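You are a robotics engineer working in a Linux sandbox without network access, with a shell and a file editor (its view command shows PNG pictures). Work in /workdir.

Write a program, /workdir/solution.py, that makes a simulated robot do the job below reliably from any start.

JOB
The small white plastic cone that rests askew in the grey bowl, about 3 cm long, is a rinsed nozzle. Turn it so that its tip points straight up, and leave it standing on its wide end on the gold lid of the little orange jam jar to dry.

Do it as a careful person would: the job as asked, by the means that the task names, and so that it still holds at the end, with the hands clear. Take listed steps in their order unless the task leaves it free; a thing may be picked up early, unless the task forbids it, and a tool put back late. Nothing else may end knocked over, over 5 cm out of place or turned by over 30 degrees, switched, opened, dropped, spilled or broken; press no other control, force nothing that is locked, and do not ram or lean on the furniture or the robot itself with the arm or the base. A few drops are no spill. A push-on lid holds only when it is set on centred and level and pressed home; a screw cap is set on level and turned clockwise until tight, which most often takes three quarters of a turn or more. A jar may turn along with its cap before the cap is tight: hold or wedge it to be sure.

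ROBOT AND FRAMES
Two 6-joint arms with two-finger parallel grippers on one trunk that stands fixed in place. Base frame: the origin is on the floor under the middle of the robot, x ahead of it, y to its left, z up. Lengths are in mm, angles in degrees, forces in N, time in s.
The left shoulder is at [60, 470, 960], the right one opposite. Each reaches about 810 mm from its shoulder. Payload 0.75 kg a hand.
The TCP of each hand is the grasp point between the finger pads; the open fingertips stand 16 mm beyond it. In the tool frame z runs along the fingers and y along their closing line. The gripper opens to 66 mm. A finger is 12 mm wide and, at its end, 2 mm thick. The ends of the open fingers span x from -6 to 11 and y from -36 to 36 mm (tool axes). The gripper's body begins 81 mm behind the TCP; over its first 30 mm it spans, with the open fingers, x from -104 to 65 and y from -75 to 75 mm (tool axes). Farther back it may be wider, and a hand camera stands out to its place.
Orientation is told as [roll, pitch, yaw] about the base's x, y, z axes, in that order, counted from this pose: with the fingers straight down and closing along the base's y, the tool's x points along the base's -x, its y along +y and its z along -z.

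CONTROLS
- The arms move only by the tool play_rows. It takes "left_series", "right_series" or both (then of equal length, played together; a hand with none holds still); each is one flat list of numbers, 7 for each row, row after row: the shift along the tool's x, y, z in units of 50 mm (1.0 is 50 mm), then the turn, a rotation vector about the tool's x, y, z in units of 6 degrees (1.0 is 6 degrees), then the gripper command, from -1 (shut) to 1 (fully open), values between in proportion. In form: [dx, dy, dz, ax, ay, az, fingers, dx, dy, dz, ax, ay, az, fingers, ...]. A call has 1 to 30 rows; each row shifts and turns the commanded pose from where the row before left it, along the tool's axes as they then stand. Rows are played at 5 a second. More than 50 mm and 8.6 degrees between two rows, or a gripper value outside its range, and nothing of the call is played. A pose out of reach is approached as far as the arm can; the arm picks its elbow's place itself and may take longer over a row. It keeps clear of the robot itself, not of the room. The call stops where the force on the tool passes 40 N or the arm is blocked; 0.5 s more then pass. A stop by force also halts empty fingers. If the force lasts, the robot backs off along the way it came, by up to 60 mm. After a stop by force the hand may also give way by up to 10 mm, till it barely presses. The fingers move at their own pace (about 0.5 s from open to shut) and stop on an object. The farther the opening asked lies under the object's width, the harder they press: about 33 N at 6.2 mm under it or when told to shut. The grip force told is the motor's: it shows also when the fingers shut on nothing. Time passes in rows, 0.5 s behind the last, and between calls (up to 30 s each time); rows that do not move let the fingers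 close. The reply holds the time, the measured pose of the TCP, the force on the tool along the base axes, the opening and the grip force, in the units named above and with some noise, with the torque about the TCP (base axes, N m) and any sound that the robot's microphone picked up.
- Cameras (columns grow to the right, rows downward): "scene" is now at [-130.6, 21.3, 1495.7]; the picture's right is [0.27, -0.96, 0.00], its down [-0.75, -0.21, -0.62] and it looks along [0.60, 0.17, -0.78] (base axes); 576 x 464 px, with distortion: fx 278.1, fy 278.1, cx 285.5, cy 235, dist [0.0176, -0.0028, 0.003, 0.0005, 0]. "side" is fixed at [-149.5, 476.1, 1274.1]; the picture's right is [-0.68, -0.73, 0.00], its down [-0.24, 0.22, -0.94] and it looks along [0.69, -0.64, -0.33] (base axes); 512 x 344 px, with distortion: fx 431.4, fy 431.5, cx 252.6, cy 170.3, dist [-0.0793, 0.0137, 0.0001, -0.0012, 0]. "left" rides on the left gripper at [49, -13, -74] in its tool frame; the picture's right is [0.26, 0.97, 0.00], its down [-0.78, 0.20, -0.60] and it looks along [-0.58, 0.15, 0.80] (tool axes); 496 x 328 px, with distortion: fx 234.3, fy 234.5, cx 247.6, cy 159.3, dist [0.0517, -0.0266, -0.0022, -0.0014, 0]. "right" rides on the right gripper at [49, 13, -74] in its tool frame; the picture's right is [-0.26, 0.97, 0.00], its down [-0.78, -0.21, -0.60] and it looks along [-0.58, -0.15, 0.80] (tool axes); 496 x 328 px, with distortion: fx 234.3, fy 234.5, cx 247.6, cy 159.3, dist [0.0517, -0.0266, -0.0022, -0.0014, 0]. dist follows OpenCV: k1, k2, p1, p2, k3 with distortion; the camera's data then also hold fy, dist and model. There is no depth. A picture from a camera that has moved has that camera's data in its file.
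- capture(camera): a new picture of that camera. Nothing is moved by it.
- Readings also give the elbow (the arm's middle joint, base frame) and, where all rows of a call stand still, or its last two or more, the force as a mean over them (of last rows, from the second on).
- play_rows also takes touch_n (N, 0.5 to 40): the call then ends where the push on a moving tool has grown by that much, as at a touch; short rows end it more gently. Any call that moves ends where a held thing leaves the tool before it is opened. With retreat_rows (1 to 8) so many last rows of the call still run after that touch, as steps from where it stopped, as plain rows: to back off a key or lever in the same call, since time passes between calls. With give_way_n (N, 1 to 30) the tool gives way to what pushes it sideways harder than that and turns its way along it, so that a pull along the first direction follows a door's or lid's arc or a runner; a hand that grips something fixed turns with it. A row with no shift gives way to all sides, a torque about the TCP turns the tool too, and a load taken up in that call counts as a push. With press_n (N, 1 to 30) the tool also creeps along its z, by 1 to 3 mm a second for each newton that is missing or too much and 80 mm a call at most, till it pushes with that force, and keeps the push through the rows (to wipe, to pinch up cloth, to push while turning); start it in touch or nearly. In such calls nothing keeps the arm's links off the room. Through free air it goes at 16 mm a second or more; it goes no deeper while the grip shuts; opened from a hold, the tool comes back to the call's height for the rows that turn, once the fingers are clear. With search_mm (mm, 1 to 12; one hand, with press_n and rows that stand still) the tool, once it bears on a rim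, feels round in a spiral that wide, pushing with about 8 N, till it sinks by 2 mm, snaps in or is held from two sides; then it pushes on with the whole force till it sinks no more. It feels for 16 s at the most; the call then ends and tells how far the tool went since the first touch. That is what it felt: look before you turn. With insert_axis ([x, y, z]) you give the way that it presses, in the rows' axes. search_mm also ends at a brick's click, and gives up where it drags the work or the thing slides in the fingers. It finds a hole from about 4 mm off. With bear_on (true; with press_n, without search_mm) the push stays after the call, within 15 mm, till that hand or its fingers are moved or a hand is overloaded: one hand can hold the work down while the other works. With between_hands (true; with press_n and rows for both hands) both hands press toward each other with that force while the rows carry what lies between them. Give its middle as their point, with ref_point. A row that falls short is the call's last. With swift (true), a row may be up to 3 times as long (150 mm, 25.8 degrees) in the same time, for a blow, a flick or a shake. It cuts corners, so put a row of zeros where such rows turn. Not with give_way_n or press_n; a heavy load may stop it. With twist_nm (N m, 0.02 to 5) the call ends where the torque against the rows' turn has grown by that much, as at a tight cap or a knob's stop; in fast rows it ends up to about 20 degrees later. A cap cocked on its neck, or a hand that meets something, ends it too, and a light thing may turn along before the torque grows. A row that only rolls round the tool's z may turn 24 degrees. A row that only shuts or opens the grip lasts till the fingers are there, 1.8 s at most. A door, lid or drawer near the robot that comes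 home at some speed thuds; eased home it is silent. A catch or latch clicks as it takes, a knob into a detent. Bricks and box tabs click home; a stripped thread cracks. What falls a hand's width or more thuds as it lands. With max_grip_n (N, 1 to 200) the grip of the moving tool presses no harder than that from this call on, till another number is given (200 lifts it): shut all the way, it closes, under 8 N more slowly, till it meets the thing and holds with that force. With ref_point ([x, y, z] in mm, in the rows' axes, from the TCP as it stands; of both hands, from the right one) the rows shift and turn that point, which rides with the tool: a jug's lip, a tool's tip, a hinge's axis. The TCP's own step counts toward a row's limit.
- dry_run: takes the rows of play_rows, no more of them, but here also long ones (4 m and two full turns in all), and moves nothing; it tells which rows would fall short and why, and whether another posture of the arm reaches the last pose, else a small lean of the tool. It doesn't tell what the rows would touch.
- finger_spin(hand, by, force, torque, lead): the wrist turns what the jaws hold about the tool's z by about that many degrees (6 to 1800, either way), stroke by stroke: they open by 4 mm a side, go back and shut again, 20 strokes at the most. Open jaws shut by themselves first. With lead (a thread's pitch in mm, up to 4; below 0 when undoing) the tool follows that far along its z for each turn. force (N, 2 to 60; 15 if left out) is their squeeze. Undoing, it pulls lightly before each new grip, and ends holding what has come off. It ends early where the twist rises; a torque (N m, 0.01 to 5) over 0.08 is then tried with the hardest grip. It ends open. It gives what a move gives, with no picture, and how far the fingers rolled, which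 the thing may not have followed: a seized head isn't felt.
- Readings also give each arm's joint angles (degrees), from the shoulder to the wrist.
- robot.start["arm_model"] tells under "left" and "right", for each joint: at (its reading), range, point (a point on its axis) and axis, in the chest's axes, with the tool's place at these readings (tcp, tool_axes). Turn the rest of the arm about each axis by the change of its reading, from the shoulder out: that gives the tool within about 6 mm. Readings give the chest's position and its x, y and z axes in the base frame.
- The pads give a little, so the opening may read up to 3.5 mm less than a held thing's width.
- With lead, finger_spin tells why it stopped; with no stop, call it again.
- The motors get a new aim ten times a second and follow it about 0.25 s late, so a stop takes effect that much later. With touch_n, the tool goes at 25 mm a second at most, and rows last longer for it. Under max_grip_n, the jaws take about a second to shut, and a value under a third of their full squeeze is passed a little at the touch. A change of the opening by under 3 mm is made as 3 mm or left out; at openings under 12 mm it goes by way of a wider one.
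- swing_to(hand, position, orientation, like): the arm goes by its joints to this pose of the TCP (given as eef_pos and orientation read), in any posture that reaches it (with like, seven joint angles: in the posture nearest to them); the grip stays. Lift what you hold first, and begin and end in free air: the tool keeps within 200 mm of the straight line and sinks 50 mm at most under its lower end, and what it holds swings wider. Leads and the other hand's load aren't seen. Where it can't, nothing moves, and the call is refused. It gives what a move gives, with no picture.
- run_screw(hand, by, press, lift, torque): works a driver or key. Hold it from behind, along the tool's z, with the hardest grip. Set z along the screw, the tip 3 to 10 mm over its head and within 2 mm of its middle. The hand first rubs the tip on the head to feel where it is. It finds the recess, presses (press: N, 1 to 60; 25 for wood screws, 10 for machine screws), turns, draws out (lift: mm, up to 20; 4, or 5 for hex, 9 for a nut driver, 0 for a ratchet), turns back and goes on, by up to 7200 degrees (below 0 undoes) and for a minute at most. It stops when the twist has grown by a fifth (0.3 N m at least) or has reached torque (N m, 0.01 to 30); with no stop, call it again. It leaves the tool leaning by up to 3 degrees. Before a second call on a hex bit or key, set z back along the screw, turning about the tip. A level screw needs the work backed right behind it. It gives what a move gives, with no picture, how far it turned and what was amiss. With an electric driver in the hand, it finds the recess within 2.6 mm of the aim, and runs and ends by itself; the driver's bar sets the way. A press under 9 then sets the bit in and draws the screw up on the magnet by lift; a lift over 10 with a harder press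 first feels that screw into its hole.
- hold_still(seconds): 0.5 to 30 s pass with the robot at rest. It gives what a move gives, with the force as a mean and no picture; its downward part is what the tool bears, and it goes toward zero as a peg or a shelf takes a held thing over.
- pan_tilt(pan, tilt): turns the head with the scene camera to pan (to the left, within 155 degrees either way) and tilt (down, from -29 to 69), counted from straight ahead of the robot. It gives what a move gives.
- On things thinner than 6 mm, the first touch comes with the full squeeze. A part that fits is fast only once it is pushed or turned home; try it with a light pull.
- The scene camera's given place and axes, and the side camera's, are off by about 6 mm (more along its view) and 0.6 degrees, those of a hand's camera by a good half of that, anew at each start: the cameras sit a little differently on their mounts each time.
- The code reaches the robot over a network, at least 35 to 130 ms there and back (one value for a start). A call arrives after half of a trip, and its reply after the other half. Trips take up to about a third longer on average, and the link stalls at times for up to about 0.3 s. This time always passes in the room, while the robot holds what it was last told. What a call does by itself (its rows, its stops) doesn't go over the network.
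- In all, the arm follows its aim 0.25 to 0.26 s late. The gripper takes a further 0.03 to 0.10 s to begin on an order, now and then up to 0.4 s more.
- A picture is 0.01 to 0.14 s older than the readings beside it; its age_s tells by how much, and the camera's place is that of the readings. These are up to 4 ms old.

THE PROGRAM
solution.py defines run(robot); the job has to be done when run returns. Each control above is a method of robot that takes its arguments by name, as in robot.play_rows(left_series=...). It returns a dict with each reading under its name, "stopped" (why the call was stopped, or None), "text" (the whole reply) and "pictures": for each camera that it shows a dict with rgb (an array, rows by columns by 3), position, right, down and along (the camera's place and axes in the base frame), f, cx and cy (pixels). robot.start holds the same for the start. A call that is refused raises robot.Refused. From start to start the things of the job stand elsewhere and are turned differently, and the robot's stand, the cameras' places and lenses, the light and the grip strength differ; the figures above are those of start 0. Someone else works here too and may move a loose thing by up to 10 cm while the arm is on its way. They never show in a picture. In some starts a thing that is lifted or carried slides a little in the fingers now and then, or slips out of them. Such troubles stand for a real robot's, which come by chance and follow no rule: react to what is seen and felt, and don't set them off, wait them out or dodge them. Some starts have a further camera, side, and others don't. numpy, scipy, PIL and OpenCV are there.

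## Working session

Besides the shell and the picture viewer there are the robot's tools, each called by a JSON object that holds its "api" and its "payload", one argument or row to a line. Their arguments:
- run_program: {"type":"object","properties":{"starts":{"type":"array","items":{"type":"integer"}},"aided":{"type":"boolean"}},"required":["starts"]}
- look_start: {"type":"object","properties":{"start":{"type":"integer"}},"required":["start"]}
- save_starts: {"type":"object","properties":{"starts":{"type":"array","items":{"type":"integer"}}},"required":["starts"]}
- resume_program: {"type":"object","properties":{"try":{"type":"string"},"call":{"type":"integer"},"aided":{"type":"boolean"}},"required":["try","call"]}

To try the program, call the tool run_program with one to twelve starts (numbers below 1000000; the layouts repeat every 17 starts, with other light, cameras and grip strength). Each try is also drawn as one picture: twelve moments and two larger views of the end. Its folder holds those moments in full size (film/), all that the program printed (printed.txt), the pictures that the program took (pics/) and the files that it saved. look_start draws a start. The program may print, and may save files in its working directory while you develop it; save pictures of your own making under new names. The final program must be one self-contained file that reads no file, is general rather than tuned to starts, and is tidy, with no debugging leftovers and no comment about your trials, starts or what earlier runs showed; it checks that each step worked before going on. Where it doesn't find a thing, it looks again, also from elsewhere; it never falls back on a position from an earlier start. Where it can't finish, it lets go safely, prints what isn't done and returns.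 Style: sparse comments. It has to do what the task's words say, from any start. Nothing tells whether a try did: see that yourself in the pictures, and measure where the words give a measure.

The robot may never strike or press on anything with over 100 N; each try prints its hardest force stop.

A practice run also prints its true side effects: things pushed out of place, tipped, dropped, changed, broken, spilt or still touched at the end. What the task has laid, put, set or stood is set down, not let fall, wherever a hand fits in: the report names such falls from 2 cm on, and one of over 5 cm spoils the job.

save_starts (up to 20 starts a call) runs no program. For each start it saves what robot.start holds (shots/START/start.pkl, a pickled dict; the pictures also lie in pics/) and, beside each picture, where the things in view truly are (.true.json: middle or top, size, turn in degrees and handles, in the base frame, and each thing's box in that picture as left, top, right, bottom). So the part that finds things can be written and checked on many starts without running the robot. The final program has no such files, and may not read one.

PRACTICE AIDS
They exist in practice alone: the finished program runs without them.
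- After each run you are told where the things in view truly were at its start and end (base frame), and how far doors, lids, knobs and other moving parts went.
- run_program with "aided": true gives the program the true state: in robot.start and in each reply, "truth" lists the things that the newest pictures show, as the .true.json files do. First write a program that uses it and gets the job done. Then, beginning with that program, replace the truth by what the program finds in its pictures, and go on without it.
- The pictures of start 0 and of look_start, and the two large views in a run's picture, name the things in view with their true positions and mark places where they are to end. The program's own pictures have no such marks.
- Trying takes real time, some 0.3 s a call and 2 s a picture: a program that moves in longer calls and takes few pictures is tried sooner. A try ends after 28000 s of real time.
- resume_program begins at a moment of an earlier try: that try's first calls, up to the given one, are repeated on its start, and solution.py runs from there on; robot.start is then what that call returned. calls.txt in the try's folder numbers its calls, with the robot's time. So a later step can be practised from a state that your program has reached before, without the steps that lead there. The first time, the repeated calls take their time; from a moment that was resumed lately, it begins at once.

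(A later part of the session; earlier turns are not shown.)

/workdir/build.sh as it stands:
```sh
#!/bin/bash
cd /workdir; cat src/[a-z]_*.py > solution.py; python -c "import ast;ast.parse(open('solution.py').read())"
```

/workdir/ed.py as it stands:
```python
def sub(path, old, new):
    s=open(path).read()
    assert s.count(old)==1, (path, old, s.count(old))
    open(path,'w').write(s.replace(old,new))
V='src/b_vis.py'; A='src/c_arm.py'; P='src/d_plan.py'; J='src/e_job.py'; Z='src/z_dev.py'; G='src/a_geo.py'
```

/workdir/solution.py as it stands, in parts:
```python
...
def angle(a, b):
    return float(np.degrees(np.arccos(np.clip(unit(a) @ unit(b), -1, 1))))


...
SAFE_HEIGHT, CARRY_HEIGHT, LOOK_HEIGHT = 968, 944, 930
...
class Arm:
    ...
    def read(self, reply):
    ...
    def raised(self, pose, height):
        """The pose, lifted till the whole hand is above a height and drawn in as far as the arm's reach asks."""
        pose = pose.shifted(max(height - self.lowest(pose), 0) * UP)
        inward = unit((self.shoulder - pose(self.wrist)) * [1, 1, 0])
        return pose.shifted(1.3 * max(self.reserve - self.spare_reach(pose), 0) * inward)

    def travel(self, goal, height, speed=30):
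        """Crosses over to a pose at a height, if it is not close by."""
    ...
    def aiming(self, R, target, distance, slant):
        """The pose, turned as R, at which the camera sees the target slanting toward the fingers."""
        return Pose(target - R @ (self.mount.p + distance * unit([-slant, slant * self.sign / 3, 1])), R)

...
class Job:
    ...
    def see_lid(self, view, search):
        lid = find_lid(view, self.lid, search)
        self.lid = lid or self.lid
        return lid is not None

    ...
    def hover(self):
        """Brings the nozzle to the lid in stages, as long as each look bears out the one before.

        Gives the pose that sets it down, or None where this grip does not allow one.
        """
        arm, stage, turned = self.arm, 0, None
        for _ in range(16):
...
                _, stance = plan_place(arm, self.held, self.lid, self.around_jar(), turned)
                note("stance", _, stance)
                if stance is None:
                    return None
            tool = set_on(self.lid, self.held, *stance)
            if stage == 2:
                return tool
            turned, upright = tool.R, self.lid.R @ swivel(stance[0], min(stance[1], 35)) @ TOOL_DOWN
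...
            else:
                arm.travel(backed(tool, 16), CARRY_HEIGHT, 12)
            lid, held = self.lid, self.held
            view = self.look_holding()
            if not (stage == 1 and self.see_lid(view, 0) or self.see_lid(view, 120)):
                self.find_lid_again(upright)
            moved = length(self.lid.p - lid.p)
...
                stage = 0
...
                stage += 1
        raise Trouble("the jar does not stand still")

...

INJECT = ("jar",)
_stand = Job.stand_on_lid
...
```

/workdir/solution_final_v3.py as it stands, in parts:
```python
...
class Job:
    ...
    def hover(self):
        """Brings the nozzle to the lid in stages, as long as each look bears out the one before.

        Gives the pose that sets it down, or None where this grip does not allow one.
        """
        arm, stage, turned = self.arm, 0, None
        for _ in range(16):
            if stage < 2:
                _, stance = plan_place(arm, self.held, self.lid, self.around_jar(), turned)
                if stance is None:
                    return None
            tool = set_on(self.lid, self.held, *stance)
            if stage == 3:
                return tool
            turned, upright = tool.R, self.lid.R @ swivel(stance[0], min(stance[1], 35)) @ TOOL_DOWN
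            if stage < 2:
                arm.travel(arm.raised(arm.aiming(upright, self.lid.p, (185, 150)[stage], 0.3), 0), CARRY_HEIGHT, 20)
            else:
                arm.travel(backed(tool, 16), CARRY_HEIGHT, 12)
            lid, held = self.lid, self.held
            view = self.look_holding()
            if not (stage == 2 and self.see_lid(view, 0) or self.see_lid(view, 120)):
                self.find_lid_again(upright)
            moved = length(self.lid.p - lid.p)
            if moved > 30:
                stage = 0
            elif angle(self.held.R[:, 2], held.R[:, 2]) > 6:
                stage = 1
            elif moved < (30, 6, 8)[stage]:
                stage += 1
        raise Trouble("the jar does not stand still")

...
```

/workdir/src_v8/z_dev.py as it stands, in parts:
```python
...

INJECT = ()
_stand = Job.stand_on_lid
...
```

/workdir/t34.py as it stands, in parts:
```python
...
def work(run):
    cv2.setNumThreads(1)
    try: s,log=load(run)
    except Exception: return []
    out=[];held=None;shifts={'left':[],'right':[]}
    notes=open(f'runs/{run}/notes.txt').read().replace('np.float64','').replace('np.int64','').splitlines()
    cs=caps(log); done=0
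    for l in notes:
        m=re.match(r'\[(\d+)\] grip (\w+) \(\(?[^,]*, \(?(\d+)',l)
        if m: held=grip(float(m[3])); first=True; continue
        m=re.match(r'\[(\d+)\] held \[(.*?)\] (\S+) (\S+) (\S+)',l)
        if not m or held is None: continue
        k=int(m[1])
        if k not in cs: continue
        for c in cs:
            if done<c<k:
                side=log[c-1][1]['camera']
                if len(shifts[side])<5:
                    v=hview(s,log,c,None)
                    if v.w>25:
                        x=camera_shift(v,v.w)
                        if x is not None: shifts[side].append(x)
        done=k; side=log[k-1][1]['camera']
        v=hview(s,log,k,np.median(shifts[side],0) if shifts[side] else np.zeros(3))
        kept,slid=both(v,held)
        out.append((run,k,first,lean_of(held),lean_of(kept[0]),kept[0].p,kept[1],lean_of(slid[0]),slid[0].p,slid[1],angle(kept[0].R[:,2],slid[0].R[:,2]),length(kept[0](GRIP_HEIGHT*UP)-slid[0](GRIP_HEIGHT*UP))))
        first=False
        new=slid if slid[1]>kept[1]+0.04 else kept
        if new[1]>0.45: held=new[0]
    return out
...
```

```bash
cd /workdir && cmp solution.py solution_final_v3.py && cp -r src src_v8 && python - <<'E'
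from ed import *
sub(J,'''            if stage < 2:
                _, stance = plan_place''','''            if stage == 0:
                _, stance = plan_place''')
sub(J,'''            if stage == 3:
                return tool''','''            if stage == 2:
                return tool''')
sub(J,'''            if stage < 2:
                arm.travel(arm.raised(arm.aiming(upright, self.lid.p, (185, 150)[stage], 0.3), 0), CARRY_HEIGHT, 20)''','''            if stage == 0:
                arm.travel(arm.raised(arm.aiming(upright, self.lid.p, 150, 0.3), 0), CARRY_HEIGHT, 20)''')
sub(J,'if not (stage == 2 and self.see_lid(view, 0)','if not (stage == 1 and self.see_lid(view, 0)')
sub(J,'''            if moved > 30:
                stage = 0
            elif angle(self.held.R[:, 2], held.R[:, 2]) > 6:
                stage = 1
            elif moved < (30, 6, 8)[stage]:
                stage += 1
''','''            if moved > 30 or angle(self.held.R[:, 2], held.R[:, 2]) > 6:
                stage = 0
            elif moved < (6, 8)[stage]:
                stage += 1
''')
sub(Z,'INJECT = ()','INJECT = ("jar",)')
E
./build.sh
```

```text
(no output)
```

{"api": "run_program", "payload": {
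  "starts": [48,49,51,54,57],
  "aided": true
}}

```text
start 48: the program ran to its end; ended at 101 s after 63 calls; force stops 0; side effects: none; picture: runs/028_start48/film.png
truly, at the start (base frame, mm): sealant nozzle middle [366.0, -118.0, 873.0], turned 179.0 degrees; apricot jam jar middle [290.0, -210.0, 872.0], turned -153.0 degrees; tap spout middle [715.0, 473.0, 902.0], turned to 0.0 degrees (shut -28.0, open 28.0); hob power key middle [366.0, -308.0, 856.0], slid to -0.0 (shut 0.0, open 2.0); back ring key middle [366.0, -363.0, 856.0], slid to -0.0 (shut 0.0, open 2.0); front ring key middle [366.0, -418.0, 856.0], slid to -0.0 (shut 0.0, open 2.0); kitchen tap middle [756.0, 513.0, 943.0], turned to -0.0 degrees (shut 0.0, open 28.0); hob minus key middle [366.0, -473.0, 856.0], slid to -0.0 (shut 0.0, open 2.0); bowl middle [360.0, -93.0, 880.0], turned 180.0 degrees; hob plus key middle [366.0, -528.0, 856.0], slid to -0.0 (shut 0.0, open 2.0)
truly, at the end (base frame, mm): sealant nozzle middle [293.0, -210.0, 907.0], turned 72.0 degrees; apricot jam jar middle [290.0, -210.0, 872.0], turned -153.0 degrees; front ring key middle [366.0, -418.0, 856.0], slid to -0.0 (shut 0.0, open 2.0); hob minus key middle [366.0, -473.0, 856.0], slid to -0.0 (shut 0.0, open 2.0); back ring key middle [366.0, -363.0, 856.0], slid to -0.0 (shut 0.0, open 2.0); hob plus key middle [366.0, -528.0, 856.0], slid to -0.0 (shut 0.0, open 2.0); hob power key middle [366.0, -308.0, 856.0], slid to -0.0 (shut 0.0, open 2.0); cutlery drawer middle [438.0, -377.0, 712.0], slid to 0.0 (shut 0.0, open 350.0); bowl middle [360.0, -93.0, 880.0], turned 180.0 degrees; tap spout middle [715.0, 473.0, 902.0], turned to 0.0 degrees (shut -28.0, open 28.0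)
truly, parts that move: tap spout turns from -28 (shut) to 28 (open) degrees: 0 at the start, 0 to 0 on the way, 0 at the end; hob power key slides from 0 (shut) to 2 (open) mm: -0 at the start, -0 to -0 on the way, -0 at the end; back ring key slides from 0 (shut) to 2 (open) mm: -0 at the start, -0 to -0 on the way, -0 at the end; front ring key slides from 0 (shut) to 2 (open) mm: -0 at the start, -0 to -0 on the way, -0 at the end; kitchen tap turns from 0 (shut) to 28 (open) degrees: -0 at the start, -0 to -0 on the way, -0 at the end; hob minus key slides from 0 (shut) to 2 (open) mm: -0 at the start, -0 to -0 on the way, -0 at the end; hob plus key slides from 0 (shut) to 2 (open) mm: -0 at the start, -0 to -0 on the way, -0 at the end; cutlery drawer slides from 0 (shut) to 350 (open) mm: 0 at the start, 0 to 0 on the way, 0 at the end
The nozzle stands on the lid.

start 49: the program ran to its end; ended at 109 s after 66 calls; force stops 0; side effects: none; picture: runs/028_start49/film.png
truly, at the start (base frame, mm): sealant nozzle middle [366.0, 192.0, 873.0], turned 179.0 degrees; apricot jam jar middle [346.0, 56.0, 872.0], turned 144.0 degrees; bowl middle [360.0, 217.0, 880.0], turned 180.0 degrees; hob power key middle [366.0, -308.0, 856.0], slid to -0.0 (shut 0.0, open 2.0); back ring key middle [366.0, -363.0, 856.0], slid to -0.0 (shut 0.0, open 2.0); tap spout middle [715.0, 473.0, 902.0], turned to 0.0 degrees (shut -28.0, open 28.0); front ring key middle [366.0, -418.0, 856.0], slid to -0.0 (shut 0.0, open 2.0); kitchen tap middle [756.0, 513.0, 943.0], turned to -0.0 degrees (shut 0.0, open 28.0); dish rack middle [703.0, -12.0, 988.0], turned -90.0 degrees
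truly, at the end (base frame, mm): sealant nozzle middle [348.0, 56.0, 907.0], turned -154.0 degrees; apricot jam jar middle [346.0, 56.0, 872.0], turned 144.0 degrees; hob minus key middle [366.0, -473.0, 856.0], slid to -0.0 (shut 0.0, open 2.0); front ring key middle [366.0, -418.0, 856.0], slid to -0.0 (shut 0.0, open 2.0); hob plus key middle [366.0, -528.0, 856.0], slid to -0.0 (shut 0.0, open 2.0); back ring key middle [366.0, -363.0, 856.0], slid to -0.0 (shut 0.0, open 2.0); hob power key middle [366.0, -308.0, 856.0], slid to -0.0 (shut 0.0, open 2.0); bowl middle [360.0, 217.0, 880.0], turned 180.0 degrees; cutlery drawer middle [438.0, -377.0, 712.0], slid to 0.0 (shut 0.0, open 350.0); tap spout middle [715.0, 473.0, 902.0], turned to 0.0 degrees (shut -28.0, open 28.0)
truly, parts that move: hob power key slides from 0 (shut) to 2 (open) mm: -0 at the start, -0 to -0 on the way, -0 at the end; back ring key slides from 0 (shut) to 2 (open) mm: -0 at the start, -0 to -0 on the way, -0 at the end; tap spout turns from -28 (shut) to 28 (open) degrees: 0 at the start, 0 to 0 on the way, 0 at the end; front ring key slides from 0 (shut) to 2 (open) mm: -0 at the start, -0 to -0 on the way, -0 at the end; kitchen tap turns from 0 (shut) to 28 (open) degrees: -0 at the start, -0 to -0 on the way, -0 at the end; hob minus key slides from 0 (shut) to 2 (open) mm: -0 at the start, -0 to -0 on the way, -0 at the end; hob plus key slides from 0 (shut) to 2 (open) mm: -0 at the start, -0 to -0 on the way, -0 at the end; cutlery drawer slides from 0 (shut) to 350 (open) mm: 0 at the start, 0 to 0 on the way, 0 at the end
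The nozzle stands on the lid.

start 51: the program ran to its end; ended at 168 s after 106 calls; force stops 0; side effects: none; picture: runs/028_start51/film.png
truly, at the start (base frame, mm): sealant nozzle middle [466.0, 174.0, 873.0], turned 179.0 degrees; apricot jam jar middle [447.0, -78.0, 872.0], turned -70.0 degrees; bowl middle [460.0, 199.0, 880.0], turned 180.0 degrees; hob power key middle [466.0, -358.0, 856.0], slid to -0.0 (shut 0.0, open 2.0); back ring key middle [466.0, -413.0, 856.0], slid to -0.0 (shut 0.0, open 2.0); front ring key middle [466.0, -468.0, 856.0], slid to -0.0 (shut 0.0, open 2.0)
truly, at the end (base frame, mm): sealant nozzle middle [445.0, -79.0, 907.0], turned 63.0 degrees; apricot jam jar middle [447.0, -78.0, 872.0], turned -70.0 degrees; front ring key middle [466.0, -468.0, 856.0], slid to -0.0 (shut 0.0, open 2.0); back ring key middle [466.0, -413.0, 856.0], slid to -0.0 (shut 0.0, open 2.0); hob minus key middle [466.0, -523.0, 856.0], slid to -0.0 (shut 0.0, open 2.0); hob power key middle [466.0, -358.0, 856.0], slid to -0.0 (shut 0.0, open 2.0); hob plus key middle [466.0, -578.0, 856.0], slid to -0.0 (shut 0.0, open 2.0); bowl middle [460.0, 199.0, 880.0], turned 180.0 degrees
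truly, parts that move: hob power key slides from 0 (shut) to 2 (open) mm: -0 at the start, -0 to -0 on the way, -0 at the end; back ring key slides from 0 (shut) to 2 (open) mm: -0 at the start, -0 to -0 on the way, -0 at the end; front ring key slides from 0 (shut) to 2 (open) mm: -0 at the start, -0 to -0 on the way, -0 at the end; hob minus key slides from 0 (shut) to 2 (open) mm: -0 at the start, -0 to -0 on the way, -0 at the end; hob plus key slides from 0 (shut) to 2 (open) mm: -0 at the start, -0 to -0 on the way, -0 at the end; tap spout turns from -28 (shut) to 28 (open) degrees: 0 at the start, 0 to 0 on the way, 0 at the end; right sink cupboard door turns from 0 (shut) to 100 (open) degrees: 0 at the start, 0 to 0 on the way, 0 at the end; cutlery drawer slides from 0 (shut) to 350 (open) mm: 0 at the start, 0 to 0 on the way, 0 at the end
The nozzle stands on the lid.

start 54: the program ran to its end; ended at 176 s after 106 calls; force stops 0; side effects: none; picture: runs/028_start54/film.png
truly, at the start (base frame, mm): sealant nozzle middle [466.0, -114.0, 873.0], turned 179.0 degrees; apricot jam jar middle [501.0, -196.0, 872.0], turned 157.0 degrees; bowl middle [460.0, -89.0, 880.0], turned -180.0 degrees; hob power key middle [466.0, -308.0, 856.0], slid to -0.0 (shut 0.0, open 2.0); back ring key middle [466.0, -363.0, 856.0], slid to -0.0 (shut 0.0, open 2.0); hob minus key middle [466.0, -473.0, 856.0], slid to -0.0 (shut 0.0, open 2.0)
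truly, at the end (base frame, mm): sealant nozzle middle [499.0, -196.0, 907.0], turned 110.0 degrees; apricot jam jar middle [501.0, -196.0, 872.0], turned 157.0 degrees; hob minus key middle [466.0, -473.0, 856.0], slid to -0.0 (shut 0.0, open 2.0); front ring key middle [466.0, -418.0, 856.0], slid to -0.0 (shut 0.0, open 2.0); hob plus key middle [466.0, -528.0, 856.0], slid to -0.0 (shut 0.0, open 2.0); back ring key middle [466.0, -363.0, 856.0], slid to -0.0 (shut 0.0, open 2.0); hob power key middle [466.0, -308.0, 856.0], slid to -0.0 (shut 0.0, open 2.0)
truly, parts that move: hob power key slides from 0 (shut) to 2 (open) mm: -0 at the start, -0 to -0 on the way, -0 at the end; back ring key slides from 0 (shut) to 2 (open) mm: -0 at the start, -0 to -0 on the way, -0 at the end; hob minus key slides from 0 (shut) to 2 (open) mm: -0 at the start, -0 to -0 on the way, -0 at the end; hob plus key slides from 0 (shut) to 2 (open) mm: -0 at the start, -0 to -0 on the way, -0 at the end; cutlery drawer slides from 0 (shut) to 350 (open) mm: 0 at the start, 0 to 0 on the way, 0 at the end; right sink cupboard door turns from 0 (shut) to 100 (open) degrees: 0 at the start, 0 to 0 on the way, 0 at the end; front ring key slides from 0 (shut) to 2 (open) mm: -0 at the start, -0 to -0 on the way, -0 at the end
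The nozzle stands on the lid.

start 57: the program ran to its end; ended at 145 s after 78 calls; force stops 0; side effects: none; picture: runs/028_start57/film.png
truly, at the start (base frame, mm): sealant nozzle middle [426.0, 65.0, 873.0], turned 179.0 degrees; apricot jam jar middle [392.0, -34.0, 872.0], turned -14.0 degrees; bowl middle [420.0, 90.0, 880.0], turned 180.0 degrees
truly, at the end (base frame, mm): sealant nozzle middle [391.0, -33.0, 907.0], turned 167.0 degrees; apricot jam jar middle [392.0, -35.0, 872.0], turned -13.0 degrees; hob minus key middle [466.0, -473.0, 856.0], slid to -0.0 (shut 0.0, open 2.0); front ring key middle [466.0, -418.0, 856.0], slid to -0.0 (shut 0.0, open 2.0); hob plus key middle [466.0, -528.0, 856.0], slid to -0.0 (shut 0.0, open 2.0); back ring key middle [466.0, -363.0, 856.0], slid to -0.0 (shut 0.0, open 2.0); hob power key middle [466.0, -308.0, 856.0], slid to -0.0 (shut 0.0, open 2.0); bowl middle [420.0, 90.0, 880.0], turned 180.0 degrees
truly, parts that move: hob minus key slides from 0 (shut) to 2 (open) mm: -0 at the start, -0 to -0 on the way, -0 at the end; front ring key slides from 0 (shut) to 2 (open) mm: -0 at the start, -0 to -0 on the way, -0 at the end; back ring key slides from 0 (shut) to 2 (open) mm: -0 at the start, -0 to -0 on the way, -0 at the end; hob power key slides from 0 (shut) to 2 (open) mm: -0 at the start, -0 to -0 on the way, -0 at the end; right sink cupboard door turns from 0 (shut) to 100 (open) degrees: 0 at the start, 0 to 0 on the way, 0 at the end; cutlery drawer slides from 0 (shut) to 350 (open) mm: 0 at the start, 0 to 0 on the way, 0 at the end; hob plus key slides from 0 (shut) to 2 (open) mm: -0 at the start, -0 to -0 on the way, -0 at the end
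Setback: the nozzle has moved.
The nozzle stands on the lid.
```

```bash
cd /workdir && sed -i 's/INJECT = ("jar",)/INJECT = ()/' src/z_dev.py && python final.py && cp solution.py solution_final_v4.py; r=$(ls runs | tail -1 | cut -c1-3); for d in runs/${r}_*; do echo "== $d"; sed -n '/INJECT/,$p' $d/notes.txt | grep "see lid\|base over\|scene\|done" | sed 's/np.float64//g; s/\[(\[.*//' | cut -c1-90; done
```

```text
1259 lines
== runs/028_start48
[30] see lid [  26.56 -119.95   10.67] [ 0.96 -2.02] [0.21, -0.0, 0.29, 0.02]
[32] see lid [-34.83  13.    -5.15] [0.09 0.68] [0.21, 0.01, 0.66, 0.05]
[34] see lid [-32.15  15.58  -9.7 ] [-0.45  1.98] [0.2, 0.0, 0.64, 0.13]
[37] see lid [-10.16  -1.35   6.2 ] [0.24 0.99] [0.75, 0.13, 0.75, 0.13]
[39] see lid [-0.51  1.3   1.26] [0.91 0.67] [0.7, 0.18, 0.7, 0.18]
[41] see lid [-1.31  0.01 -1.46] [0.98 0.22] [0.67, 0.19]
[47] see lid [-0.79  0.15 -0.02] [0.68 0.54] [0.67, 0.2]
[47] base over lid [2.24 0.31 3.01] 
[54] see lid [-0.95 -0.21  5.01] [-3.41 -1.1 ] [0.67, 0.08, 0.67, 0.08]
[54] done? [3.06 0.84 0.78] 1.40
== runs/028_start49
[27] see lid [ 29.29 117.24  12.95] [-0.75 -1.28] [0.15, 0.0, 0.21, 0.01]
[29] see lid [ 49.43 138.11  12.27] [0.52 1.4 ] [0.14, 0.0, 0.19, 0.01]
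[31] see lid [-61.18 126.94  -0.37] [-0.89 -0.14] [0.17, 0.0, 0.22, 0.01]
[34] scene [array([360., 220., 908.])] [0.47, 0.21]
[34] scene [array([340.,  60., 893.])] [0.29, 0.16]
[37] see lid [ 8.42 -0.78 -0.95] [-0.11  0.08] [0.65, 0.14, 0.65, 0.14]
[39] see lid [ 0.09 -0.28 -0.54] [-0.04  0.3 ] [0.68, 0.14, 0.68, 0.14]
[41] see lid [-0.29 -0.38 -0.53] [2.03 0.75] [0.65, 0.17]
[48] see lid [-0.07 -0.21 -0.14] [1.78 0.67] [0.63, 0.17]
[48] base over lid [ 1.34 -0.05  0.53] 
[56] see lid [-1.    1.25 -0.74] [-0.27  0.75] [0.63, 0.17, 0.63, 0.17]
[56] done? [ 2.3  -0.44  0.05] 0.94
== runs/028_start51
[48] scene [array([456., 200., 908.])] [0.47, 0.26]
[48] scene [array([444., -76., 893.])] [0.27, 0.17]
[51] see lid [ 4.47  3.44 -1.11] [-1.87  0.66] [0.66, 0.15, 0.66, 0.15]
[53] see lid [ 0.37 -2.68  2.27] [-2.45 -0.42] [0.61, 0.18, 0.61, 0.18]
[71] see lid [-3.78 -1.62 -0.19] [-1.87  0.08] [0.61, 0.16, 0.61, 0.16]
[73] see lid [ 0.29 -0.6  -0.4 ] [-1.75  0.47] [0.62, 0.18]
[79] see lid [-0.11  0.21  0.17] [-0.52  1.16] [0.6, 0.18]
[79] base over lid [-0.2  -0.73 -2.3 ] 
[86] see lid [-0.    1.41  0.7 ] [-0.11  1.29] [0.62, 0.12, 0.62, 0.12]
[86] done? [-1.68 -0.35 -0.23] 0.67
== runs/028_start54
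[44] scene [array([472., -76., 908.])] [0.41, 0.25]
[44] scene [array([ 508., -180.,  893.])] [0.27, 0.18]
[69] see lid [ -8.02 -18.65  -2.76] [-0.41  1.79] [0.28, -0.0, 0.55, 0.07]
[71] see lid [2.08 0.42 2.92] [-0.15  2.68] [0.64, 0.17, 0.64, 0.16]
[73] see lid [-0.33  0.94  0.25] [-1.31  2.01] [0.67, 0.17]
[79] see lid [-0.32  0.94  0.22] [-1.86  1.6 ] [0.63, 0.17]
[79] base over lid [ 0.2  -1.04 -1.99] 
[87] see lid [ 0.01  0.58 -4.39] [-0.36  2.24] [0.61, 0.13, 0.61, 0.13]
[87] done? [-3.89 -2.03  2.54] 1.20
== runs/028_start57
[45] see lid [ 24.72  -8.17 -18.78] [ 0.3  -0.41] [0.41, -0.04, 0.3, -0.0]
[47] see lid [36.14 -6.66 -0.86] [-1.34  0.86] [0.42, 0.07, 0.58, 0.12]
[49] see lid [ 3.59 -5.12 -3.87] [-0.77 -0.62] [0.69, 0.16, 0.69, 0.16]
[51] see lid [-0.3  -0.44  0.28] [-0.42 -0.61] [0.71, 0.17, 0.71, 0.17]
[53] see lid [ 0.72 -1.1   0.09] [-1.17 -1.84] [0.67, 0.18]
[60] see lid [ 0.03 -1.12  0.82] [-1.12 -1.84] [0.64, 0.18]
[60] base over lid [-0.02  1.3   1.15] 
[68] see lid [ 0.02  1.31 -3.45] [-0.59 -0.75] [0.61, 0.2, 0.61, 0.2]
[68] done? [-0.67  0.42 -0.01] 0.51
```

```bash
cd /workdir && cmp solution.py solution_final_v4.py && wc -l solution.py && python -c "import ast;ast.parse(open('solution.py').read());print('ok')" && grep -n "truth\|open(\|pickle\|imwrite" solution.py | head
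```

```text
1258 solution.py
ok
```

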